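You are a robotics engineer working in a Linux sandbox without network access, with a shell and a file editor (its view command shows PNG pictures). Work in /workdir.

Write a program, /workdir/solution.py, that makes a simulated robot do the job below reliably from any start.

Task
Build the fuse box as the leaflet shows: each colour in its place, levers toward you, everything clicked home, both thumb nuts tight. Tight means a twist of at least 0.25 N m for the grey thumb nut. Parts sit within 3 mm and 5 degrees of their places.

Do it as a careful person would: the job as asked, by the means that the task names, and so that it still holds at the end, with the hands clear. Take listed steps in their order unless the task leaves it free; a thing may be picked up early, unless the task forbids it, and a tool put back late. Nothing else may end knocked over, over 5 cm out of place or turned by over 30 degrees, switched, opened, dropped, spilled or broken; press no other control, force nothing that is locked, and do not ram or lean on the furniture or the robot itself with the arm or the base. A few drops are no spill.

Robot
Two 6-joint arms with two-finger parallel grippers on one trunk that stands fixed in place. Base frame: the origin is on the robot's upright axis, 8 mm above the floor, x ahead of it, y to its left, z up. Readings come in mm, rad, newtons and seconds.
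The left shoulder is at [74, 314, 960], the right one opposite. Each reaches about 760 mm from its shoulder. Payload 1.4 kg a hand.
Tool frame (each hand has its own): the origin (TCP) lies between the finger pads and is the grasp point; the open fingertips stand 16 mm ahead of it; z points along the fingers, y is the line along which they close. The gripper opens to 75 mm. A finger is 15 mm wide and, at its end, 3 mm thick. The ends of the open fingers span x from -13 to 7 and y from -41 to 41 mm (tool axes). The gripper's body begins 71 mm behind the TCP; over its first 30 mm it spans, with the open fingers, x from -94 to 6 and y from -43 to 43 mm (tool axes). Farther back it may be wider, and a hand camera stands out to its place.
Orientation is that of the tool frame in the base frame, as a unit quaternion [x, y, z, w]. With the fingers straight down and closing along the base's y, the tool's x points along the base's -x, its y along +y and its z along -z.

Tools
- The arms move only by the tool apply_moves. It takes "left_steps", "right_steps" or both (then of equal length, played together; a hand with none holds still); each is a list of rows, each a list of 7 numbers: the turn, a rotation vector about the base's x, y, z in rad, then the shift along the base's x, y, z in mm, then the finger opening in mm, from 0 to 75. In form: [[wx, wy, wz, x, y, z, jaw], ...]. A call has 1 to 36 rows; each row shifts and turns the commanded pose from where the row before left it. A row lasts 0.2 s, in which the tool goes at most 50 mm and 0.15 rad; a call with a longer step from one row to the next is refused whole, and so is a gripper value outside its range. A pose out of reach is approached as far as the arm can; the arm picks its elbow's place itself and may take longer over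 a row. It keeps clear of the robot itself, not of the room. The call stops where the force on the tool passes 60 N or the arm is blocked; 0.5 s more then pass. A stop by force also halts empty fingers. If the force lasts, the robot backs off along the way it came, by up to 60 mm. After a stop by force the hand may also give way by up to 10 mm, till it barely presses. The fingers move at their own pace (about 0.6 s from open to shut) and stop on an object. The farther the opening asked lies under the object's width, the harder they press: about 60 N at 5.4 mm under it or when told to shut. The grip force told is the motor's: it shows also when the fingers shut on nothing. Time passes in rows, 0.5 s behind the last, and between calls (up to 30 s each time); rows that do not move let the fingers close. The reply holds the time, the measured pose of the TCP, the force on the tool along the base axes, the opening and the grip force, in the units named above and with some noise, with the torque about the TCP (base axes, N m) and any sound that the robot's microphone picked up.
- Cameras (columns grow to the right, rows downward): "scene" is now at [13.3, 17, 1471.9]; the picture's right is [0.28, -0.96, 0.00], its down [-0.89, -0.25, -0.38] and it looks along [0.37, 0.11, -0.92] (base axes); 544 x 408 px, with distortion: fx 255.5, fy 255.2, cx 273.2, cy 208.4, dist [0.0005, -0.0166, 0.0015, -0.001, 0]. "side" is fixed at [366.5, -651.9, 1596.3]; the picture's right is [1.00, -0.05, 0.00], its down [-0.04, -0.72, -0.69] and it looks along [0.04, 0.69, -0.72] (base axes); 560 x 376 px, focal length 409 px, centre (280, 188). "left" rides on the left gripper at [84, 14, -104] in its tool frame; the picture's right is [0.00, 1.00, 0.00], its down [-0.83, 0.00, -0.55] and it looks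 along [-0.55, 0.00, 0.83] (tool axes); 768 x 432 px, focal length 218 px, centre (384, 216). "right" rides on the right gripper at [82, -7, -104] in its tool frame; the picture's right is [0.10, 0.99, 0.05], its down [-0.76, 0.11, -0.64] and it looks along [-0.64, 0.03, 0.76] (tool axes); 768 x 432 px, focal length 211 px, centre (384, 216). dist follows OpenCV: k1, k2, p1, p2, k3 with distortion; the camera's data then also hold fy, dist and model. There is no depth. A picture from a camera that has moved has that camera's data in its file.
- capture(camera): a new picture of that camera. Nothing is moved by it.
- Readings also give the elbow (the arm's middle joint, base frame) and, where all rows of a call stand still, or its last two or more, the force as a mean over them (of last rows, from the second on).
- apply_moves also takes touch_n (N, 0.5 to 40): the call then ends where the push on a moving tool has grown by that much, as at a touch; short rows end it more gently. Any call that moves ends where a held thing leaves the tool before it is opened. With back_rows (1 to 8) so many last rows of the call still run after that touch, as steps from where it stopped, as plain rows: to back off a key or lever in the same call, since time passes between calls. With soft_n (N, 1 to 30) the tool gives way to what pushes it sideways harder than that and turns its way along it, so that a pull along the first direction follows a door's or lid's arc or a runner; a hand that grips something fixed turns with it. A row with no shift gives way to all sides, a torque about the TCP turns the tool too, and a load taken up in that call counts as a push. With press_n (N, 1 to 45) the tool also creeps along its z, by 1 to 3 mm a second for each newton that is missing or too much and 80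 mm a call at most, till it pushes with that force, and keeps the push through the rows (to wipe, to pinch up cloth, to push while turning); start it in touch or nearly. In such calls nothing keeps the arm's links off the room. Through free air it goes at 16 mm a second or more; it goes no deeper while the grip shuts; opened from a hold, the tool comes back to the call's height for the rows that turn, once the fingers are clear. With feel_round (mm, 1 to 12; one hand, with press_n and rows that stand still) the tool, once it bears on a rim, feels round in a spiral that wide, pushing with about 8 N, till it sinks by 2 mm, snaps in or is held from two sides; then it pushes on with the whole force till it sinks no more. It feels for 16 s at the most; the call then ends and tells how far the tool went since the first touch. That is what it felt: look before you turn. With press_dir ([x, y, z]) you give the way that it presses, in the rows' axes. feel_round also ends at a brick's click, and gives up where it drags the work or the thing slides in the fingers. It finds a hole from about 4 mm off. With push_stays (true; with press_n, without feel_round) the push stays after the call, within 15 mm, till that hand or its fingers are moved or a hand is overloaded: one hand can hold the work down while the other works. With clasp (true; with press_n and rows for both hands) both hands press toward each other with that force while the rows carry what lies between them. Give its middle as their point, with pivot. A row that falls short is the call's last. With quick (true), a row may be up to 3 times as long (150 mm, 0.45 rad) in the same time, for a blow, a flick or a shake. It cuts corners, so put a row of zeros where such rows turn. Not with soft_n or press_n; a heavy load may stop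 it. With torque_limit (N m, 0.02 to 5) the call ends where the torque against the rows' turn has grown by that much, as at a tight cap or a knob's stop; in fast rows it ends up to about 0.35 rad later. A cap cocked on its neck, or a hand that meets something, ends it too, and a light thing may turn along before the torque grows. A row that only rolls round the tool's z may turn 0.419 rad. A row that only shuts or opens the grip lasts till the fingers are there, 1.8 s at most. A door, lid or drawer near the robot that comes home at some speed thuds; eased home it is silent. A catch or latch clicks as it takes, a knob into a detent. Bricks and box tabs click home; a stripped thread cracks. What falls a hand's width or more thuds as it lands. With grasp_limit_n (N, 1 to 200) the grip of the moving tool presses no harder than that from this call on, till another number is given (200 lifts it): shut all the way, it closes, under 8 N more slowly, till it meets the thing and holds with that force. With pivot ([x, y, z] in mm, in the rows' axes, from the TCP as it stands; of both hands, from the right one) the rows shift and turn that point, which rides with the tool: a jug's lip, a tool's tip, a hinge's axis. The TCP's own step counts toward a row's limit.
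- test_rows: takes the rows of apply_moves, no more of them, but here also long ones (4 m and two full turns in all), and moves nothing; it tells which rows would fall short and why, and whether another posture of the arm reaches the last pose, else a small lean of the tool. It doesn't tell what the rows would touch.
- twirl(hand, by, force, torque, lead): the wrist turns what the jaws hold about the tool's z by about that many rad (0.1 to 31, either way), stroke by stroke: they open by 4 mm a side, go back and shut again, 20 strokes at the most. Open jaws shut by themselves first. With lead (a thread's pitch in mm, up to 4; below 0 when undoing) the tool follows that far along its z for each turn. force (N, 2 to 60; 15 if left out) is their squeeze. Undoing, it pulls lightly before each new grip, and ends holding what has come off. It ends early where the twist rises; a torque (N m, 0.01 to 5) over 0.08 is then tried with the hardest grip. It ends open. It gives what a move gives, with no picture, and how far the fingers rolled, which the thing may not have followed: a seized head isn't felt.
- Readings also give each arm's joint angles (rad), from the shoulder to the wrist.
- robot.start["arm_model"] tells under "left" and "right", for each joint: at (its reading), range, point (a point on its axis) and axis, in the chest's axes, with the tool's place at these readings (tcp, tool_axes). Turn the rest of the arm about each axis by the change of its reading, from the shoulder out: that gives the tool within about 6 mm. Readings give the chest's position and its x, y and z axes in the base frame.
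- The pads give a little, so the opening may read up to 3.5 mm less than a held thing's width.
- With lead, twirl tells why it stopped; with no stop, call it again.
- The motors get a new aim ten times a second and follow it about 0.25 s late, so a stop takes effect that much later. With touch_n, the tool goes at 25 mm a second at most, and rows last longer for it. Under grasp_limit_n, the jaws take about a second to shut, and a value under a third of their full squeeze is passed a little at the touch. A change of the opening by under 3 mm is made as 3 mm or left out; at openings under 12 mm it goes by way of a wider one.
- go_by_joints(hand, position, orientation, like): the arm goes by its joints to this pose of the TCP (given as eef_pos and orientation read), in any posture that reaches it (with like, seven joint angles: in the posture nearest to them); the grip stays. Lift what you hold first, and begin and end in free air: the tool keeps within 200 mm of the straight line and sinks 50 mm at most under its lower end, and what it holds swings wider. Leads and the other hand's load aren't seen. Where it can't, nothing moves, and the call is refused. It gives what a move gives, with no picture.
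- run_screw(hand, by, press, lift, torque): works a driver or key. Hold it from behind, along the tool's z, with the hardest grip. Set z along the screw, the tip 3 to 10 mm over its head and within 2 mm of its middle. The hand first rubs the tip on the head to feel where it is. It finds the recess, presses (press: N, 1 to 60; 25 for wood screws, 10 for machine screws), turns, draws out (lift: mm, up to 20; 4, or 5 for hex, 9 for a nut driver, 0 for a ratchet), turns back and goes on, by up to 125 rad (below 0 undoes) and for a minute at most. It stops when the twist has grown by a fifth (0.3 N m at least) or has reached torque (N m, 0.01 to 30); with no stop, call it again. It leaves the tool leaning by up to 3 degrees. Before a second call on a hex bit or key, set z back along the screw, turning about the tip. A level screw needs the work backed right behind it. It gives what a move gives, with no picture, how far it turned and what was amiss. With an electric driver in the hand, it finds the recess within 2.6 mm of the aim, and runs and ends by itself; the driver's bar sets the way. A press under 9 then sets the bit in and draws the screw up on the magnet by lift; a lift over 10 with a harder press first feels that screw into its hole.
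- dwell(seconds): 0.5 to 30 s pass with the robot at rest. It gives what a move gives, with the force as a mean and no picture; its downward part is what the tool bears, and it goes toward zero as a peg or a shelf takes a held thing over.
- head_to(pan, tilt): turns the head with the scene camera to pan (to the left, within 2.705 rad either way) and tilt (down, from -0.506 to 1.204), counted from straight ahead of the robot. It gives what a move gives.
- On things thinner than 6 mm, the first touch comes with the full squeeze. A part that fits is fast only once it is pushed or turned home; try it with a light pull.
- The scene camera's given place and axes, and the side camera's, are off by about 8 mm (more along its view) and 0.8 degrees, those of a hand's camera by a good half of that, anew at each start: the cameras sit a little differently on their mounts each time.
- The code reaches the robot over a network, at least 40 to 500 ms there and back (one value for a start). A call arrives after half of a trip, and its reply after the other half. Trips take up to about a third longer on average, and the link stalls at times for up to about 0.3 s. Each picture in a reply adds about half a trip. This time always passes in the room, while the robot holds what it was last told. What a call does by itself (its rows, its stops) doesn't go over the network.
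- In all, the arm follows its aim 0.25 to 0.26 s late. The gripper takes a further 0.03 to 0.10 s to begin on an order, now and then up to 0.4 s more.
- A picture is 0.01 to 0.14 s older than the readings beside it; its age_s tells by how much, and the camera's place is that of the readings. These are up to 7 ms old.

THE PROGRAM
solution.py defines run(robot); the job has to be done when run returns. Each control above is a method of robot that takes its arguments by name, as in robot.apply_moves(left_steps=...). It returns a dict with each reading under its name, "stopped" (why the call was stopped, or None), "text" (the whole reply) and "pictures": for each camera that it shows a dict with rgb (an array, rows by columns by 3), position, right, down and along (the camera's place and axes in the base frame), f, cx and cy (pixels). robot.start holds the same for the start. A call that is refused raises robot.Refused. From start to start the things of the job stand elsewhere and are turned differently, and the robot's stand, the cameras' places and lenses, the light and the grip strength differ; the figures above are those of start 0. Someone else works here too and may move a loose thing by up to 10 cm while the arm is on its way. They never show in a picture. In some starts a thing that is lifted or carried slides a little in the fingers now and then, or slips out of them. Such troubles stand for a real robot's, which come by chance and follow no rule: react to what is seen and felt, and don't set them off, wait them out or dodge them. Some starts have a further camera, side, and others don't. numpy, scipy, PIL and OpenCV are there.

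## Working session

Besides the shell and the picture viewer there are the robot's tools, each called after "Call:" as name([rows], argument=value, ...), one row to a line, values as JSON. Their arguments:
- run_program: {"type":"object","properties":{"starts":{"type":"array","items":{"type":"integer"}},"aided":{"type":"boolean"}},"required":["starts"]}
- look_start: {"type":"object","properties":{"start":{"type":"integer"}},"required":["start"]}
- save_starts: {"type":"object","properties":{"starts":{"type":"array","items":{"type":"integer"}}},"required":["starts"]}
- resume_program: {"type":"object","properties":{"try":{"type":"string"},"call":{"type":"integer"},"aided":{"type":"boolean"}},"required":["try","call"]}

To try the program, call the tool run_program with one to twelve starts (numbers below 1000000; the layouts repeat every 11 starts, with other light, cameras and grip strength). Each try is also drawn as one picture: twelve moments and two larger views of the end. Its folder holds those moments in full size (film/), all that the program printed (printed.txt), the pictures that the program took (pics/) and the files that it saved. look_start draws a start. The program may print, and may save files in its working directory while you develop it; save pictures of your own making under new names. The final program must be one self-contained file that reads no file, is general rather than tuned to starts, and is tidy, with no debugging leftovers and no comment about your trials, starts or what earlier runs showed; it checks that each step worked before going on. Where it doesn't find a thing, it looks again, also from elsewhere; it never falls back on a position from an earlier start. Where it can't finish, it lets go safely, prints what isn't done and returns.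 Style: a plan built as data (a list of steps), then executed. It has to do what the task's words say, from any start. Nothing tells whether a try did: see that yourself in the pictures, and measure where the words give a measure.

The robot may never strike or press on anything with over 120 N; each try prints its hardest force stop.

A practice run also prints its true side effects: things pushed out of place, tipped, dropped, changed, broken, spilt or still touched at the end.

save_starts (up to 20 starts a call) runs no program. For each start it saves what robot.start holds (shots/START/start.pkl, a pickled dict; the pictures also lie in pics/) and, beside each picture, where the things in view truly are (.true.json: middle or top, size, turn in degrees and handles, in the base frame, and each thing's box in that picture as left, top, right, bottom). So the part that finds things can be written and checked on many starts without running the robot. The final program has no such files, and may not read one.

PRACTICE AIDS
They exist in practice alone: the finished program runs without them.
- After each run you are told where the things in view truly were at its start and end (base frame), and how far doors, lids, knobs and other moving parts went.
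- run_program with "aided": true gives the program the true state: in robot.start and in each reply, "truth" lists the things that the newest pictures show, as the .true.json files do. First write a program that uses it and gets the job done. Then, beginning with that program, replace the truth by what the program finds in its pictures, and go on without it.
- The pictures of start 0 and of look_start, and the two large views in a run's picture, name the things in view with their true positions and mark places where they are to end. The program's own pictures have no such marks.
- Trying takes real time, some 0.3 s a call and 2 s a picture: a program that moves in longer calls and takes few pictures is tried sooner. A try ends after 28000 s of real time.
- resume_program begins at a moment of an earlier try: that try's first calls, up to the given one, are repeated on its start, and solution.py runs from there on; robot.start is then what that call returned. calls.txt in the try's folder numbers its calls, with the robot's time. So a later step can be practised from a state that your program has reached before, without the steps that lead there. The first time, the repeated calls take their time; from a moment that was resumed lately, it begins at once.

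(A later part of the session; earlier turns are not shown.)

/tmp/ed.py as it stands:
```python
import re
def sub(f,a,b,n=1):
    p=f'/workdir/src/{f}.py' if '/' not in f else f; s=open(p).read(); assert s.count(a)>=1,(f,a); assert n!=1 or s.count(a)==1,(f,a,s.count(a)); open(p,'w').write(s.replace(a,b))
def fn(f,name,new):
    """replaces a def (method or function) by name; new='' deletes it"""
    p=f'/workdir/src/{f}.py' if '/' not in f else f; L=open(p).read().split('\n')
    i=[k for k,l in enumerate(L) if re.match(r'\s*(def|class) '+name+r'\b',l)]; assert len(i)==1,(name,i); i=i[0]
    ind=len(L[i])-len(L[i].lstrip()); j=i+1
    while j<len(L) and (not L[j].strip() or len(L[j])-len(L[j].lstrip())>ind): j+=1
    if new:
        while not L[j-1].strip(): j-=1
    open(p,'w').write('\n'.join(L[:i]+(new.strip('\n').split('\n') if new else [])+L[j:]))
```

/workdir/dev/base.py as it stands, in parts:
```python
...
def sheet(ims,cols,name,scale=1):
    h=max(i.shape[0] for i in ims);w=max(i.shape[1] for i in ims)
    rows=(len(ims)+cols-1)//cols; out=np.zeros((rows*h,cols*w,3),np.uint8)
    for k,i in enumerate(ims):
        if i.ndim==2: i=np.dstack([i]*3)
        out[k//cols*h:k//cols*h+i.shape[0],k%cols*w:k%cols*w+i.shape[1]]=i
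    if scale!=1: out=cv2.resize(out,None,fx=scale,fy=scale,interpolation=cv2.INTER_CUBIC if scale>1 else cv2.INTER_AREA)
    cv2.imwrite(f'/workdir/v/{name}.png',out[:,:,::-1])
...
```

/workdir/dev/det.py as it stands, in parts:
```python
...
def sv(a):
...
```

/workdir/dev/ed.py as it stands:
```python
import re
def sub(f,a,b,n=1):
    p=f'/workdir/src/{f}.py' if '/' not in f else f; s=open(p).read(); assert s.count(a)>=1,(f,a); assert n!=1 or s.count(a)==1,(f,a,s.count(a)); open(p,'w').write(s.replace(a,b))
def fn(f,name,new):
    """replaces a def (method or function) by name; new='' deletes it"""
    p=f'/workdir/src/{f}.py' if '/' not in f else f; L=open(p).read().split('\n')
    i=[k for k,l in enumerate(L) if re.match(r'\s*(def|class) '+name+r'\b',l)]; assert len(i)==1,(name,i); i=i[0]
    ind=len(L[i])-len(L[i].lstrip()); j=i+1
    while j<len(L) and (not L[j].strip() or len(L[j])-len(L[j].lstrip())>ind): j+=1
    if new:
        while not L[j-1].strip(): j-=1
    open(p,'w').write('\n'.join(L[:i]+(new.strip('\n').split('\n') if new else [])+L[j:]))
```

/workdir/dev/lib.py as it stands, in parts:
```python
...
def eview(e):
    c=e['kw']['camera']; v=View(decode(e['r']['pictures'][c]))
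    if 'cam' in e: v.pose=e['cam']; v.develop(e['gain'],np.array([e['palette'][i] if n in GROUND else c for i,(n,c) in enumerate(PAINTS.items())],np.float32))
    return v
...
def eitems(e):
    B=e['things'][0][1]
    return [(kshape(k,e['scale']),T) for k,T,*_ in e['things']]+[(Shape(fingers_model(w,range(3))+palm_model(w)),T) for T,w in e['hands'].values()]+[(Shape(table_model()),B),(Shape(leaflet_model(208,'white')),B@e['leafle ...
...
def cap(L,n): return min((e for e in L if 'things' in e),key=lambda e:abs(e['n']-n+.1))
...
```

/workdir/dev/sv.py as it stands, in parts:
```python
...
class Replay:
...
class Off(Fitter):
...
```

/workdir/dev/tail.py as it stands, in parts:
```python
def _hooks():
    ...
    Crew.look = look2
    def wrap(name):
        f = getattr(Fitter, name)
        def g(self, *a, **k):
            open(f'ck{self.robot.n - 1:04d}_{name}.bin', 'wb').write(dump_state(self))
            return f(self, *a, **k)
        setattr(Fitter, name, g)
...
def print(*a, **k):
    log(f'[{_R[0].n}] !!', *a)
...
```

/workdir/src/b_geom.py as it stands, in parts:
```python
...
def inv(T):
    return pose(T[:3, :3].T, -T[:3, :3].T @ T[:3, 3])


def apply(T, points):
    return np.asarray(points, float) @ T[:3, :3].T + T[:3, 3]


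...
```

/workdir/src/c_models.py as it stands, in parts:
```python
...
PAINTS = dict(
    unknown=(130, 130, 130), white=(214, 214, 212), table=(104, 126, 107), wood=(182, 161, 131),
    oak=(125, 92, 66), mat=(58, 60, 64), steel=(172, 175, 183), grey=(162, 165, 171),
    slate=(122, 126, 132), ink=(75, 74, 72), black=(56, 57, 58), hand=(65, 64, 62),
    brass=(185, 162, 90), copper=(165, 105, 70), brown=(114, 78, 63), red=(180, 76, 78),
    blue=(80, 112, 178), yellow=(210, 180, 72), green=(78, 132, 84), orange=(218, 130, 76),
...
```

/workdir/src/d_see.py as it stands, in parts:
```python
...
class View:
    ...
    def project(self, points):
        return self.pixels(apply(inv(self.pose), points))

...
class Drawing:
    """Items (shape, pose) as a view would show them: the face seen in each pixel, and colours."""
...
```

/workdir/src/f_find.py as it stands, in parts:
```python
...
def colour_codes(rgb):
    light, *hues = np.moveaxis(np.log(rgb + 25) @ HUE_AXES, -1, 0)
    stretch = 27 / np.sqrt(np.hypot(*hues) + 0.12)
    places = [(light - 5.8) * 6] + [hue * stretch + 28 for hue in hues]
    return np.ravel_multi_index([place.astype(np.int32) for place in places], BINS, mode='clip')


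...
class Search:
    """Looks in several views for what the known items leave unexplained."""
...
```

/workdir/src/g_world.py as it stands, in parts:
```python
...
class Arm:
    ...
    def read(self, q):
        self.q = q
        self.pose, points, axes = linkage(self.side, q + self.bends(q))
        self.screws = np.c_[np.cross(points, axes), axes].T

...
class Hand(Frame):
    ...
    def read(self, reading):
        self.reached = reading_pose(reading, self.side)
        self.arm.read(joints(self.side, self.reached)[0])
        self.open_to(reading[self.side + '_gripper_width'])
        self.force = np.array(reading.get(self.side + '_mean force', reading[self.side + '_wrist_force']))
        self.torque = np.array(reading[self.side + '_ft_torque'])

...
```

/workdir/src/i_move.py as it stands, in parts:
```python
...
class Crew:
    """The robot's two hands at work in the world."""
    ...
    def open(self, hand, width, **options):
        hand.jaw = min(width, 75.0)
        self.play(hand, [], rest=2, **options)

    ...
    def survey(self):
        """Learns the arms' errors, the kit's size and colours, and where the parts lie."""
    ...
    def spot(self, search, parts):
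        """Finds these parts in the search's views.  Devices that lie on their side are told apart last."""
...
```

```bash
cd /workdir && cat src/f_find.py; free -m; cat /sys/fs/cgroup/memory.max /sys/fs/cgroup/memory.events 2>/dev/null
```

```text
# --------------------------------------------------------------------------------------------
# Finding things by their colours
# --------------------------------------------------------------------------------------------

BINS = (24, 56, 56)     # brightness and two hues
GROUND = ('wood', 'table', 'mat')


def colour_codes(rgb):
    light, *hues = np.moveaxis(np.log(rgb + 25) @ HUE_AXES, -1, 0)
    stretch = 27 / np.sqrt(np.hypot(*hues) + 0.12)
    places = [(light - 5.8) * 6] + [hue * stretch + 28 for hue in hues]
    return np.ravel_multi_index([place.astype(np.int32) for place in places], BINS, mode='clip')


@cache
def colour_odds(name, rgb):
    """Log odds of each colour code for a paint on faces that look sideways, and on faces that look up."""
    chance, tables, ground = np.random.default_rng(0), [], name in GROUND
    doubt, shadow = (0.1, 0.65) if ground else (0.25, 0.3)
    for level, wander, bounce, gloss in ((0.56, 0.33, 0.085 if name == 'white' else 0.14, 0.02), (1, 0.17, 0.02, 0.08)):
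        a, b, c, d, e = chance.normal(size=(5, 20000, 1))
        colour = np.mean(rgb) + (rgb - np.mean(rgb)) * np.exp(doubt * a)
        colour += chance.normal(size=colour.shape) * 0.2 * doubt * np.ptp(rgb)
        warmth = (bounce * abs(c) + 0.02 * np.roll(c, 1) - 0.01) * [0.8, 0, -1]
        colour *= level * np.exp(wander * b - shadow * np.maximum(e - 0.3, 0) + warmth)
        colour += (230 - colour) * gloss * np.maximum(d, 0) ** 2 * (not ground)
        if name == 'fir':       # it shows in thin lines only, which blend with what is around
            colour += (colour[:, 1:2] * [1.25, 1, 0.45] - colour) * np.clip(0.15 + 0.25 * np.roll(d, 2), 0, 0.6)
            colour *= np.exp(0.3 * d) * 0.8 / np.sqrt(level)
            colour += (PAINTS['wood'] - colour) * np.clip(0.2 * np.roll(d, 1), 0, 0.4)
        codes = colour_codes(np.clip(colour + chance.normal(size=colour.shape) * 2, 0, 255))
        density = gaussian_filter(np.bincount(codes, minlength=np.prod(BINS)).reshape(BINS).astype(float), 0.7)
        tables.append(np.log(60 * density / density.max() + 1).ravel())
    return np.array(tables, np.float32)


def learn_colours(views, items):
    """From known items: gains that make a camera's white white, and the paints as it then shows them."""
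    seen = {name: [] for name in ('white',) + GROUND}
    for view in views:
        drawing = Drawing(view, items + view.own, fine=1)
        paint = (drawing.paint * (drawing.rise > 0.9))[drawing.face]
        for name, found in seen.items():
            found.append(view.rgb[cv2.erode((paint == PAINT[name]).astype(np.uint8), np.ones((3, 3))) > 0][::7])
    palette = np.array(list(PAINTS.values()), np.float32)
    white = np.vstack(seen.pop('white'))
    cast = np.median(unit(white[white.max(1) <= max(250, np.percentile(white.max(1), 10))]), axis=0)
    gain = palette[PAINT['white']] / cast / np.percentile(np.linalg.norm(white, axis=1), 60)
    for name, found in seen.items():
        found = np.vstack(found) * gain
        hues = (np.log(found + 25) @ HUE_AXES)[:, 1:]
        commonest = np.median(hues, axis=0)
        for _ in range(6):
            near = np.linalg.norm(hues - commonest, axis=1)
            near = near <= np.percentile(near, 35)
            commonest = hues[near].mean(0)
        palette[PAINT[name]] = np.percentile(found[near], 60, axis=0)
    return gain.astype(np.float32), palette


class Search:
    """Looks in several views for what the known items leave unexplained."""

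    def __init__(self, views, world, without=()):
        self.views, self.ground, self.chance = views, world.ground, world.chance
        self.level = world.board.pose[2, 3]
        self.codes = [colour_codes(view.rgb) for view in views]
        self.odds = [np.array([colour_odds(name, tuple(rgb)) for name, rgb in zip(PAINTS, view.palette)])
                     for view in views]
        self.explain(world.items(without))

    def explain(self, items):
        self.items, self.known, self.nearness = items, [], []
        for view, code, odds in zip(self.views, self.codes, self.odds):
            drawing = Drawing(view, items + view.own, fine=1)
            paint = drawing.paint[drawing.face]
            known = odds[paint, (drawing.rise > 0.7).astype(int)[drawing.face], code]
            known = np.where(paint > 0, known, odds[1:].max((0, 1))[code] - 0.5)
            self.known.append(np.maximum(known, 0.7))
            self.nearness.append(drawing.nearness)

    def score(self, shape, poses, count=240):
        """From -1 to 1: how much better the pictures are explained with the shape at each pose."""
        points, normals, paints = (a[:count] for a in shape.dots)
        points, normals = np.c_[points, np.ones(len(points))].T.astype(np.float32), normals.T.astype(np.float32)
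        looks = (2 * paints + (poses[:, 2, :3] @ normals > 0.7)) * np.prod(BINS)
        total, weight = np.outer([-0.03, 0.1], np.full(len(poses), len(paints)))
        for view, code, odds, known, nearness in zip(self.views, self.codes, self.odds, self.known, self.nearness):
            M = (inv(view.pose) @ poses)[:, :3].astype(np.float32)
            middle = view.pixels(M[:, :, 3])
            some = np.flatnonzero((M[:, 2, 3] > 40) & (abs(middle - view.centre) < view.size * 0.6).all(1))
            local, facing = M[some] @ points, M[some, :, :3] @ normals
            near = 1 / np.maximum(local[:, 2], 10)
            u, v = ((local[:, k] * near * view.f + view.centre[k]).astype(np.int32) for k in (0, 1))
            inside = (u >= 0) & (u < view.size[0]) & (v >= 0) & (v < view.size[1])
            at = (v * view.size[0] + u) * inside
            share = np.maximum(-(local * facing).sum(1), 0) / (local ** 2).sum(1) * view.f
            share *= inside & (nearness.take(at) * (local[:, 2] - 6) < 1)
            gain = np.clip((odds.take(looks[some] + code.take(at)) - known.take(at)) / 2.5, -1, 1)
            total[some] += (share * gain).sum(1)
            weight[some] += share.sum(1)
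        return total / weight

    def evidence(self, shape, T):
        """How many pixels the shape covers at this pose, and how many more of them it explains better than worse."""
        gains = [np.zeros(20)]
        for view, code, odds, known in zip(self.views, self.codes, self.odds, self.known):
            if view.shows(apply(T, shape.middle)):
                (u0, v0), (u1, v1) = window = view.window([(shape, T)], 1)
                drawing = Drawing(view, [(shape, T)] + self.items + view.own, window, fine=1)
                paint = drawing.paint[drawing.face]
                gain = odds[paint, (drawing.rise > 0.7).astype(int)[drawing.face], code[v0:v1, u0:u1]] - known[v0:v1, u0:u1]
                gain = np.where(np.isin(paint, FICKLE), np.maximum(2.5 - known[v0:v1, u0:u1], 0), gain)
                gains.append(np.clip(gain / 2.5, -1, 1)[drawing.mask(0)])
        return sum(map(len, gains)), sum(map(np.sum, gains))

    def in_the_open(self, shape, poses):
        centres = poses[:, :3] @ [*shape.middle, 1]
        return np.all([(abs(apply(inv(T), centres + up * UP) - other.middle) > other.high - other.middle - 2).any(1)
                       for other, T in self.items if other.radius < 200 for up in (0, 20)], axis=0)

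    def merit(self, shape, rests, poses, count=240):
        """The score, less something for poses that lean, float or sink."""
        corners = poses[:, :3, :3] @ shape.corners[::3].T + poses[:, :3, 3:]
        level = self.ground(corners.transpose(0, 2, 1).reshape(-1, 3))[0].reshape(corners[:, 2].shape)
        height = (corners[:, 2] - level).min(1)
        lean = 1 - (poses[:, 2, :3] @ np.array(rests)[:, 2, :3].T).max(1)
        return self.score(shape, poses, count) - np.minimum(5 * lean, 0.1) - np.minimum((height - 1) ** 2 / 250, 0.6)

    def guesses(self, shape, rests, paint, count):
        """Resting poses that put a point of this paint on an unexplained pixel of its colour."""
        poses = [np.zeros((0, 4, 4))]
        points, normals, paints = shape.dots
        pairs = np.argwhere((np.array(rests)[:, 2, :3] @ normals.T > (0.5 if paint == 'white' else -0.5)) & (paints == PAINT[paint]))
        for view, code, odds, known in zip(self.views, self.codes, self.odds, self.known):
            own = odds[PAINT[paint], 1] if paint == 'white' else odds[PAINT[paint]].max(0)
            likely = (own > odds[1:].max((0, 1)) - 2)[code] & (own[code] > known + 1.5)
            pixels = np.argwhere(likely)[:, ::-1] + 0.5
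            spots = view.on_level(pixels, self.level + 20)
            pixels = pixels[self.ground(spots)[1] & (np.linalg.norm(spots - view.pose[:3, 3], axis=1) < 900)]
            if len(pixels) < 3 or not len(pairs):
                continue
            n = min(count // len(self.views), 50 * len(pixels))
            pixels = pixels[self.chance.integers(len(pixels), size=n)]
            rest, point = pairs[self.chance.integers(len(pairs), size=n)].T
            T = np.array(rests)[rest]
            T[:, :3, :3] = Rotation.from_rotvec(self.chance.uniform(0, 2 * np.pi, (n, 1)) * UP).as_matrix() @ T[:, :3, :3]
            arm = np.einsum('nij,nj->ni', T[:, :3, :3], points[point])
            rise = arm[:, 2:] - (T[:, 2, :3] @ shape.corners.T).min(1, keepdims=True)
            level = self.ground(view.on_level(pixels, self.level + rise))[0]
            T[:, :3, 3] = view.on_level(pixels, level[:, None] + rise) - arm
            poses.append(T[self.ground(T[:, :3, 3])[1]])
        return np.concatenate(poses)

    def improve(self, shape, rests, T):
        """Climbs from a pose to the best one nearby."""
        middle = shift(shape.middle)
        for size in (1.0, 0.8, 0.6, 0.45, 0.3, 0.2):
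            steps = self.chance.normal(size=(160, 6)) * self.freedom(shape) * size
            steps[0] = 0
            poses = np.tile(T @ middle, (len(steps), 1, 1))
            poses[:, :3, :3] = Rotation.from_rotvec(steps[:, 3:]).as_matrix() @ poses[:, :3, :3]
            poses[:, :3, 3] += steps[:, :3]
            best = np.argsort(-self.merit(shape, rests, poses @ inv(middle), 140))[:5]
            T = nudge(T @ middle, steps[best].mean(0)) @ inv(middle)
        return T

    @staticmethod
    def freedom(shape):
        """How far a roughly known pose may be off."""
        return np.r_[5, 5, 2, np.array([2, 2, 7]) / max(shape.radius, 20)]

    def settle(self, shape, T, reaches=(5, 3, 2)):
        """Fits a pose to the edges in the nearest views.  Gives it with the share of edges that were found."""
        centre = apply(T, shape.middle)
        views = sorted((v for v in self.views if v.shows(centre)), key=lambda v: np.linalg.norm(v.pose[:3, 3] - centre))
        for reach in reaches:
            sets = [Edges(Drawing(view, [(shape, T)] + self.items + view.own, view.window([(shape, T)], 8)), 0, reach)
                    for view in views[:7]]
            A = screws(inv(T) @ shift(centre)) * self.freedom(shape) * max(0.7, reach / 6)
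            x, _, support = adjust([[edges for edges in sets if len(edges.points)]], [T], np.zeros(6), A @ A.T)
            T = T @ twist(x)
        return T, support[0]

    def best(self, shape, rests, poses, count=8):
        """The best pose near any of these, with its merit by colours and by edges."""
        poses = poses[self.in_the_open(shape, poses)]
        for dots, kept in ((16, 5000), (60, 500), (240, 500)):
            poses = poses[np.argsort(-self.score(shape, poses, dots))[:kept]]
        found, tried = [], np.zeros(len(poses))
        while len(poses) and len(found) < 2 * count:
            found.append(self.improve(shape, rests, poses[0]))
            away = np.linalg.norm((poses - poses[0])[:, :3] @ [*shape.middle, 1], axis=1)
            alike = (poses[:, :3, :3] * poses[0, :3, :3]).sum((1, 2)) > 2.5
            tried += away < 50
            keep = ((away > 0.4 * shape.radius) | ~alike) & (tried < 5 + count * (away.max() < 50))
            poses, tried = poses[keep], tried[keep]
        found = np.reshape(found, (-1, 4, 4))
        scores = self.merit(shape, rests, found) - 2 * ~self.in_the_open(shape, found)
        best = [self.settle(shape, found[i]) for i in np.argsort(-scores)[:count] if scores[i] > -0.05]
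        best = [(self.merit(shape, rests, T[None])[0] + 2 * support, T) for T, support in best
                if support > 0.1 and self.in_the_open(shape, T[None])[0]]
        return max(best, key=lambda pair: pair[0], default=(0, None))

    def find(self, part, rests, paints, enough):
        """Where a part lies, if it is in sight.  Where it seems to be, all ways of lying are tried."""
        shape = part.shape
        merit, T = self.best(shape, rests, np.concatenate([self.guesses(shape, rests, paint, 30000) for paint in paints]))
        if 0.2 < merit < 1:
            x, y, _ = centre = apply(T, shape.middle)
            poses = np.array([turn('z', a) @ rest @ shift(-shape.middle) for rest in rests for a in range(0, 360, 5)])
            poses[:, 2, 3] += self.ground(centre)[0] - (poses[:, 2, :3] @ shape.corners.T + poses[:, 2, 3:]).min(1)
            poses = np.concatenate([shift(x + a, y + b, 0) @ poses for a in range(-8, 9, 4) for b in range(-8, 9, 4)])
            merit, T = max((merit, T), self.best(shape, rests, poses), key=lambda pair: pair[0])
        return T if merit > enough else None

    def rivals(self, part):
        """The poses that look like a part's own, and for each how much better (log) it agrees with the pictures."""
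        shape, kind, T = part.shape, KINDS[part.kind], part.pose
        poses = [T] + [T @ A for A in kind.look_alikes]
        if isinstance(part.parent, Hand):
            misfits = [abs(np.ptp(apply(inv(part.parent.pose) @ U, shape.corners)[:, 1]) - part.parent.width) for U in poses]
            possible = np.array(misfits) < misfits[0] + 1.5
        else:
            ups = np.array([(rest @ twin)[2, :3] for rest in kind.rests for twin in kind.twins])
            possible = [U is T or (ups @ U[2, :3]).max() > 0.8 for U in poses]
            poses = [shift((apply(T, shape.corners).min(0) - apply(U, shape.corners).min(0)) * UP) @ U for U in poses]
        area, evidence, support = np.zeros((3, len(poses)))
        for k in np.flatnonzero(possible):
            poses[k], support[k] = self.settle(shape, poses[k])
            area[k], evidence[k] = self.evidence(shape, poses[k])
        evidence += max(0.3 * area.max() - evidence[possible].max(), 0)
        worth = np.log(np.maximum(evidence, 1) * (support + 0.3))
        return poses[1:], np.where(possible, np.clip(worth - worth[0], -1, 3), -1)[1:]

    def has_moved(self, part):
        """Whether a part is plainly seen near by, but not where it was taken to be."""
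        shape, kind = part.shape, KINDS[part.kind]
        T, support = self.settle(shape, part.pose)
        T = self.find(part, kind.rests, kind.paints, max(self.merit(shape, kind.rests, T[None])[0] + 2 * support + 0.3, 0.6))
        return T is not None and 10 < cdist(apply(T, shape.corners), apply(part.pose, shape.corners)).min(1).max() < 150


def from_above(view, image, z, x, y):
    """The image laid onto the level z, in steps of 3 mm."""
    X, Y = np.meshgrid(np.arange(*x, 3.0), np.arange(*y, 3.0), indexing='ij')
    return np.log(sample(image, view.project(np.dstack([X, Y, np.full(X.shape, z)]))) + 25)


def find_base(view, shapes, guess, distance, turns):
    """The base's rough pose near a guess, by comparing top views.  Gives the likeness and the pose."""
    x, y, z = guess[:3, 3].round() + 8 * UP
    seen = from_above(view, view.rgb, z, (x - 120 - distance, x + 120 + distance),
                      (y - 150 - distance, y + 150 + distance))
    found = []
    for angle in turns:
        T = guess @ turn('z', angle)
        drawn = Drawing(view, [(shape, T) for shape in shapes], fine=1).rgb
        model = from_above(view, drawn, z, (x - 120, x + 120), (y - 150, y + 150))
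        _, likeness, _, (j, i) = cv2.minMaxLoc(cv2.matchTemplate(seen, model, cv2.TM_CCOEFF_NORMED))
        found.append((likeness, shift(3 * i - distance, 3 * j - distance, 0) @ T))
    return max(found, key=lambda pair: pair[0])
               total        used        free      shared  buff/cache   available
Mem:            3984         380        3405          13         439        3603
Swap:              0           0           0
```

```bash
cd /workdir && ls runs/019_start22/pics | tail -4; ls -la --time-style=full-iso runs/019_start22 runs/019_start30| cut -c24-; ls runs/019_start23/pics | wc -l; ls -la --time-style=full-iso runs/019_start2[34]/ck*survey* runs/019_start22/pics/* | tail -3 | cut -c24-; cat dev/sv.py | head -32
```

```text
049_right.json
049_right.png
052_right.json
052_right.png


nt   4096 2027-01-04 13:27:13.333093700 +0000 .
nt   4096 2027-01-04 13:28:32.621418874 +0000 ..
nt   4096 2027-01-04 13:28:14.561419645 +0000 .link
nt   4096 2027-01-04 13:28:11.395484099 +0000 pics
nt      0 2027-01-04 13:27:12.909422279 +0000 printed.txt
nt 141425 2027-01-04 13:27:12.592667413 +0000 solution.py
nt      0 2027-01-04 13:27:13.333093700 +0000 trace.txt



nt   4096 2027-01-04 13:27:11.569422337 +0000 .
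nt   4096 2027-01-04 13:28:32.621418874 +0000 ..
nt   4096 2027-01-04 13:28:13.513419690 +0000 .link
nt   4096 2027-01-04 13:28:10.336422061 +0000 pics
nt      0 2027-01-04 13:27:11.131512183 +0000 printed.txt
nt 141425 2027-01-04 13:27:10.786546932 +0000 solution.py
nt      0 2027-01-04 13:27:11.569422337 +0000 trace.txt
778
t 432046 1970-01-01 00:00:00.000000000 +0000 runs/019_start22/pics/052_right.png
t 155169 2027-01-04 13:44:17.529378506 +0000 runs/019_start23/ck0041_survey.bin
t 154282 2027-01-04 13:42:22.285383430 +0000 runs/019_start24/ck0041_survey.bin
"""caches calibrated surveys: python3 dev/sv.py run start"""
exec(open('/workdir/dev/lib.py').read())
class Replay:
    def __init__(s,L):
        s.start=dict(L[0]['r'],pictures={c:decode(p) for c,p in L[0]['r']['pictures'].items()}); s.caps={}; last=None
        for e in L[1:60]:
            if 'left_eef_pos' in e['r']: last=e['r']
            if e['name']=='capture': s.caps.setdefault(e['kw']['camera'],[]).append((e,last))
    def capture(s,camera):
        e,last=s.caps[camera].pop(0)
        if last:
            for h in s.F.hands: h.read(last)
        return dict(pictures={camera:decode(e['r']['pictures'][camera])})
    def head_to(s,**k): pass
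class Done(Exception): pass
class Off(Fitter):
    def play(s,*a,**k): pass
    def go_before(s,*a,**k): pass
    def park(s,*a,**k): pass
    def tour(s,hand): return super().tour(hand)[:len(s.robot.caps.get(hand.side,[]))]
    def spot(s,search,parts): s.views=search.views; raise Done
for a in sys.argv[1:]:
    run,st=map(int,a.split('_')); L=loadlog(run,st); R=Replay(L); F=Off(R); R.F=F
    print(a,{k:len(v) for k,v in R.caps.items()},end=' ')
    try: F.survey()
    except Done: pass
    truth=[]
    for e in L[:42]:
        for t in e['r'].get('truth',[]):
            if not any(t['name']==u['name'] and np.linalg.norm(np.subtract(t['centre'],u['centre']))<10 for u in truth): truth.append(t)
    for v in F.views: v.rgb=v.rgb.astype(np.float16)
    open(f'/workdir/dev/sv/{a}.bin','wb').write(dump_state(dict(world=F.world,views=F.views,truth=truth))); print(len(truth),round(F.world.scale,3),flush=True)
```

```bash
cd /workdir && python3 - <<'E'
exec(open('dev/ed.py').read())
sub('f_find','''@cache
def colour_odds(name, rgb):''','''def colour_odds(name, rgb):''')
sub('f_find','''def learn_colours(''','''@cache
def palette_odds(palette):
    return np.array([colour_odds(name, rgb) for name, rgb in zip(PAINTS, palette)])


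def learn_colours(''')
sub('f_find','''        self.codes = [colour_codes(view.rgb) for view in views]
        self.odds = [np.array([colour_odds(name, tuple(rgb)) for name, rgb in zip(PAINTS, view.palette)])
                     for view in views]
''','''        self.codes = [colour_codes(view.rgb).astype(np.int32) for view in views]
        self.odds = [palette_odds(tuple(map(tuple, view.palette))) for view in views]
''')
E
cat > /tmp/t3.py <<'E'
import resource
sys.argv=['x']; exec(open('dev/sv.py').read().replace("exec(open('/workdir/dev/lib.py').read())",""))
L=pickle.load(open('runs/019_start23/log00.pkl','rb'))[:60]; R=Replay(L); del Off.spot; F=Off(R); R.F=F
m=lambda s: print(s,resource.getrusage(0).ru_maxrss//1024,round(time.process_time()),end='; ')
m('start'); _f=Search.find
def find(s,p,*a): r=_f(s,p,*a); m(p.kind); return r
Search.find=find; _i=Search.__init__
def ini(s,*a): m('views'); _i(s,*a); m('search')
Search.__init__=ini
F.survey()
E
./q "exec(open('/tmp/t3.py').read())"; grep -n -A32 "^class View" src/d_see.py
```

```text
start 102 0; views 225 6; search 302 7; cover 327 11; strip 378 15; blue 378 19; blue 378 22; blue 378 26; red 378 28; red 378 31; yellow 378 34; yellow 378 37; green 378 41; orange 378 43; blue busbar 378 46; brown busbar 378 51; earth bar 378 53; grommet 378 56; grommet 378 58; switch 378 60; nut 378 63; nut 378 65; orange 378 68; 6:class View:
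7-    """A picture without distortion and the pose of its camera (x right, y down, z ahead)."""
8-
9-    def __init__(self, picture):
10-        rgb = np.asarray(picture['rgb'])
11-        self.f, self.centre = picture['f'], np.array([picture['cx'], picture['cy']])
12-        if picture.get('dist') is not None:
13-            cx, cy = self.centre - 0.5
14-            given = np.array([[self.f, 0, cx], [0, picture.get('fy', self.f), cy], [0, 0, 1]])
15-            plain = np.array([[self.f, 0, cx], [0, self.f, cy], [0, 0, 1]])
16-            rgb = cv2.undistort(rgb, given, np.asarray(picture['dist'], float), None, plain)
17-        self.rgb = rgb.astype(np.float32)
18-        self.palette = np.array(list(PAINTS.values()), np.float32)
19-        self.size = np.array(rgb.shape[1::-1])
20-        axes = np.c_[picture['right'], picture['down'], picture['along']]
21-        self.told = pose(Rotation.from_matrix(axes).as_matrix(), picture['position'])
22-        self.pose = self.told
23-
24-    def develop(self, gain, palette):
25-        self.rgb, self.palette = np.minimum(self.rgb * gain, 255 * gain.min()), palette
26-
27-    def pixels(self, local):
28-        return local[..., :2] / np.maximum(local[..., 2:], 1e-3) * self.f + self.centre
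29-
30-    def project(self, points):
31-        return self.pixels(apply(inv(self.pose), points))
32-
33-    def shows(self, point):
34-        local = apply(inv(self.pose), point)
35-        return local[2] > 30 and (abs(self.pixels(local) - self.centre) < self.size * 0.55).all()
36-
37-    def on_level(self, pixels, z):
38-        """Where the rays through these pixels meet the level z."""
```

```bash
cd /workdir && python3 - <<'E'
exec(open('dev/ed.py').read())
sub('dev/tail.py','''    def wrap(name):
''','''    spot = Crew.spot
    def spot2(self, search, parts):
        import fcntl, os
        with suppress(OSError), open(f'/tmp/spot{os.getpid() % 2}.lock', 'w') as lock:
            if len(search.views) > 8: fcntl.flock(lock, fcntl.LOCK_EX)
            return spot(self, search, parts)
        return spot(self, search, parts)
    Crew.spot = spot2
    def wrap(name):
''')
E
cat >> dev/lib.py <<'E'
def at(L,ns,point=None,r=60,size=240,cols=5,name='a',model=False,items=None):
    """crops round a base-frame point (or the tool) in several captures; r in mm"""
    ims=[]
    for LL,n,p in items or [(L,n,point) for n in ns]:
        e=cap(LL,n); v=eview(e); p=apply(e['hands'][e['kw']['camera']][0],[0,0,15]) if p is None else np.array(p,float)
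        c=v.project(p).astype(int); k=int(min(r*v.f/max(apply(inv(v.pose),p)[2],30),200)); c=np.clip(c,k,v.size-k); lo,hi=c-k,c+k
        up=lambda a:np.ascontiguousarray(cv2.resize(np.clip(a,0,255).astype(np.uint8),(size,size),interpolation=cv2.INTER_CUBIC)[::-1,::-1])
        im=up(v.rgb[lo[1]:hi[1],lo[0]:hi[0]]); cv2.putText(im,str(e['n']),(3,14),0,.5,(255,0,0),1); ims.append(im)
        if model: ims.append(up(Drawing(v,eitems(e),(lo,hi),fine=3).rgb))
    sheet(ims,cols,name)
def caps(L,a,b): return [e['n'] for e in L if 'things' in e and a<=e['n']<=b]
E
./q "
L=loadlog(19,27); moves(L,'residual'); moves(L,'two amp'); moves(L,'grommet'); print(caps(L,97,150)); at(L,[333,335,337,339],(436,393,753),90,name='b'); at(L,caps(L,105,149),apply(cap(L,100)['things'][1][1],[-42,78,12]),40,cols=6,size=200,model=True)
a,b=cv2.imread('v/a.png'),cv2.imread('v/b.png'); cv2.imwrite('v/a.png',np.vstack([a,cv2.resize(b,(a.shape[1],b.shape[0]*a.shape[1]//b.shape[1]))]))
" | sed -E 's/, /,/g; s/\.0//g'; grep -E "grommet|switch (pick|lay)" runs/019_start27/trace.txt | cut -c1-80 | head -14
```

```text
3 [650,247,761] 60 90 [745,778]
330 [644,248,765] 3 89 [747,783]
333 [695,245,761] -100 87 [737,785]
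831 [704,269,761] -100 87 [737,785]
1186 [714,293,758] -125 90 [737,779]
1278 [726,341,753] -35 90 [737,770]
1298 [532,377,753] -35 90 [737,770]
1316 [436,393,753] -33 90 [737,770]
3 [557,128,777] -101 0 [745,810]
831 [565,150,777] -101 0 [745,810]
1008 [566,150,787] -101 0 [755,820]
1011 [318,62,745] 29 90 [737,753]
1031 [318,62,752] 132 90 [743,760]
1033 [312,75,756] 176 90 [747,764]
1041 [312,74,745] 80 90 [737,753]
1053 [311,73,757] 21 90 [749,766]
1055 [461,-170,864] -100 1 [831,898]
1062 [466,-168,797] -100 0 [765,830]
1066 [468,-167,795] -100 0 [762,827]
1077 [468,-165,788] -100 1 [755,821]
1589 [468,-163,787] -100 0 [754,819]
1667 [467,-161,787] -99 0 [754,819]
1709 [467,-159,787] -98 0 [754,819]
3 [357,-424,753] -65 0 [745,761]
3 [393,-521,751] -64 26 [736,765]
54 [356,-423,762] -66 1 [754,770]
56 [549,-96,789] -100 1 [781,798]
60 [551,-96,783] -100 1 [775,792]
66 [551,-96,780] -100 0 [771,788]
78 [551,-96,769] -100 1 [761,777]
84 [551,-95,761] -100 0 [752,769]
91 [394,-529,747] -76 96 [737,757]
96 [397,-530,761] -66 104 [751,772]
98 [536,-169,792] 80 90 [784,801]
102 [539,-168,784] 80 91 [775,793]
106 [539,-168,782] 80 90 [773,791]
113 [540,-168,774] 80 90 [765,783]
120 [564,-173,753] 41 180 [745,761]
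147 [556,-215,753] 42 180 [745,761]
167 [556,-215,774] 42 180 [766,782]
169 [538,-179,789] 79 180 [781,797]
173 [538,-177,785] 80 179 [777,794]
176 [536,-177,778] 80 179 [770,786]
185 [538,-176,777] 80 179 [769,785]
188 [537,-176,780] 80 179 [772,788]
218 [538,-178,777] 80 180 [769,785]
220 [537,-178,780] 80 180 [772,789]
253 [540,-176,777] 80 179 [769,786]
271 [537,-177,769] 80 179 [761,777]
277 [537,-178,761] 80 180 [752,769]
529 [553,-95,761] -100 0 [752,769]
529 [539,-177,761] 80 180 [752,769]
831 [560,-73,760] -100 0 [752,769]
831 [546,-155,760] 80 180 [752,769]
914 [548,-154,761] 80 180 [752,769]
937 [562,-71,761] -100 0 [752,769]
1574 [548,-152,760] 80 180 [752,769]
1589 [561,-69,761] -99 0 [752,769]
1607 [547,-150,760] 81 180 [752,769]
1625 [560,-67,761] -99 0 [752,769]
1667 [559,-65,761] -99 0 [752,769]
1667 [547,-148,760] 82 180 [752,769]
1673 [558,-63,761] -98 0 [752,769]
1673 [546,-146,760] 82 180 [752,769]
1766 [546,-144,761] 82 180 [752,769]
[98,102,103,106,107,113,114,120,123,135,137,139,141,143,145,147,149]
[42] grommet pick c4.6 r at[10,0,16] yy z[-0.3,0.0,-1.0] sk0 lean15
[55] grommet fit c0.0
[85] grommet pick c1.4 r at[0,0,8] yy z[0.3,0.0,-1.0] sk0 lean15
[97] grommet fit c0.0
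[136] !! grommet: the grommet is not home
[136] grommet pick c2.8 r at[0,0,12] yy z[-0.3,0.0,-1.0] sk0 lean15
[138] !! grommet: the grommet is not where it was
[146] grommet pick c7.9 r at[0,0,18] yx z[0.0,-0.5,-0.9] sk0 lean29
[148] !! grommet: the grommet is not where it was
[156] grommet pick c5.5 r at[0,0,16] yy z[0.3,0.0,-1.0] sk0 lean15
[168] grommet fit c0.0
[318] switch pick c9.9 l at[0,0,51] yy z[-0.7,0.0,-0.7] sk0 lean45
[331] switch lay c0.0 [310.0,240.0]
```

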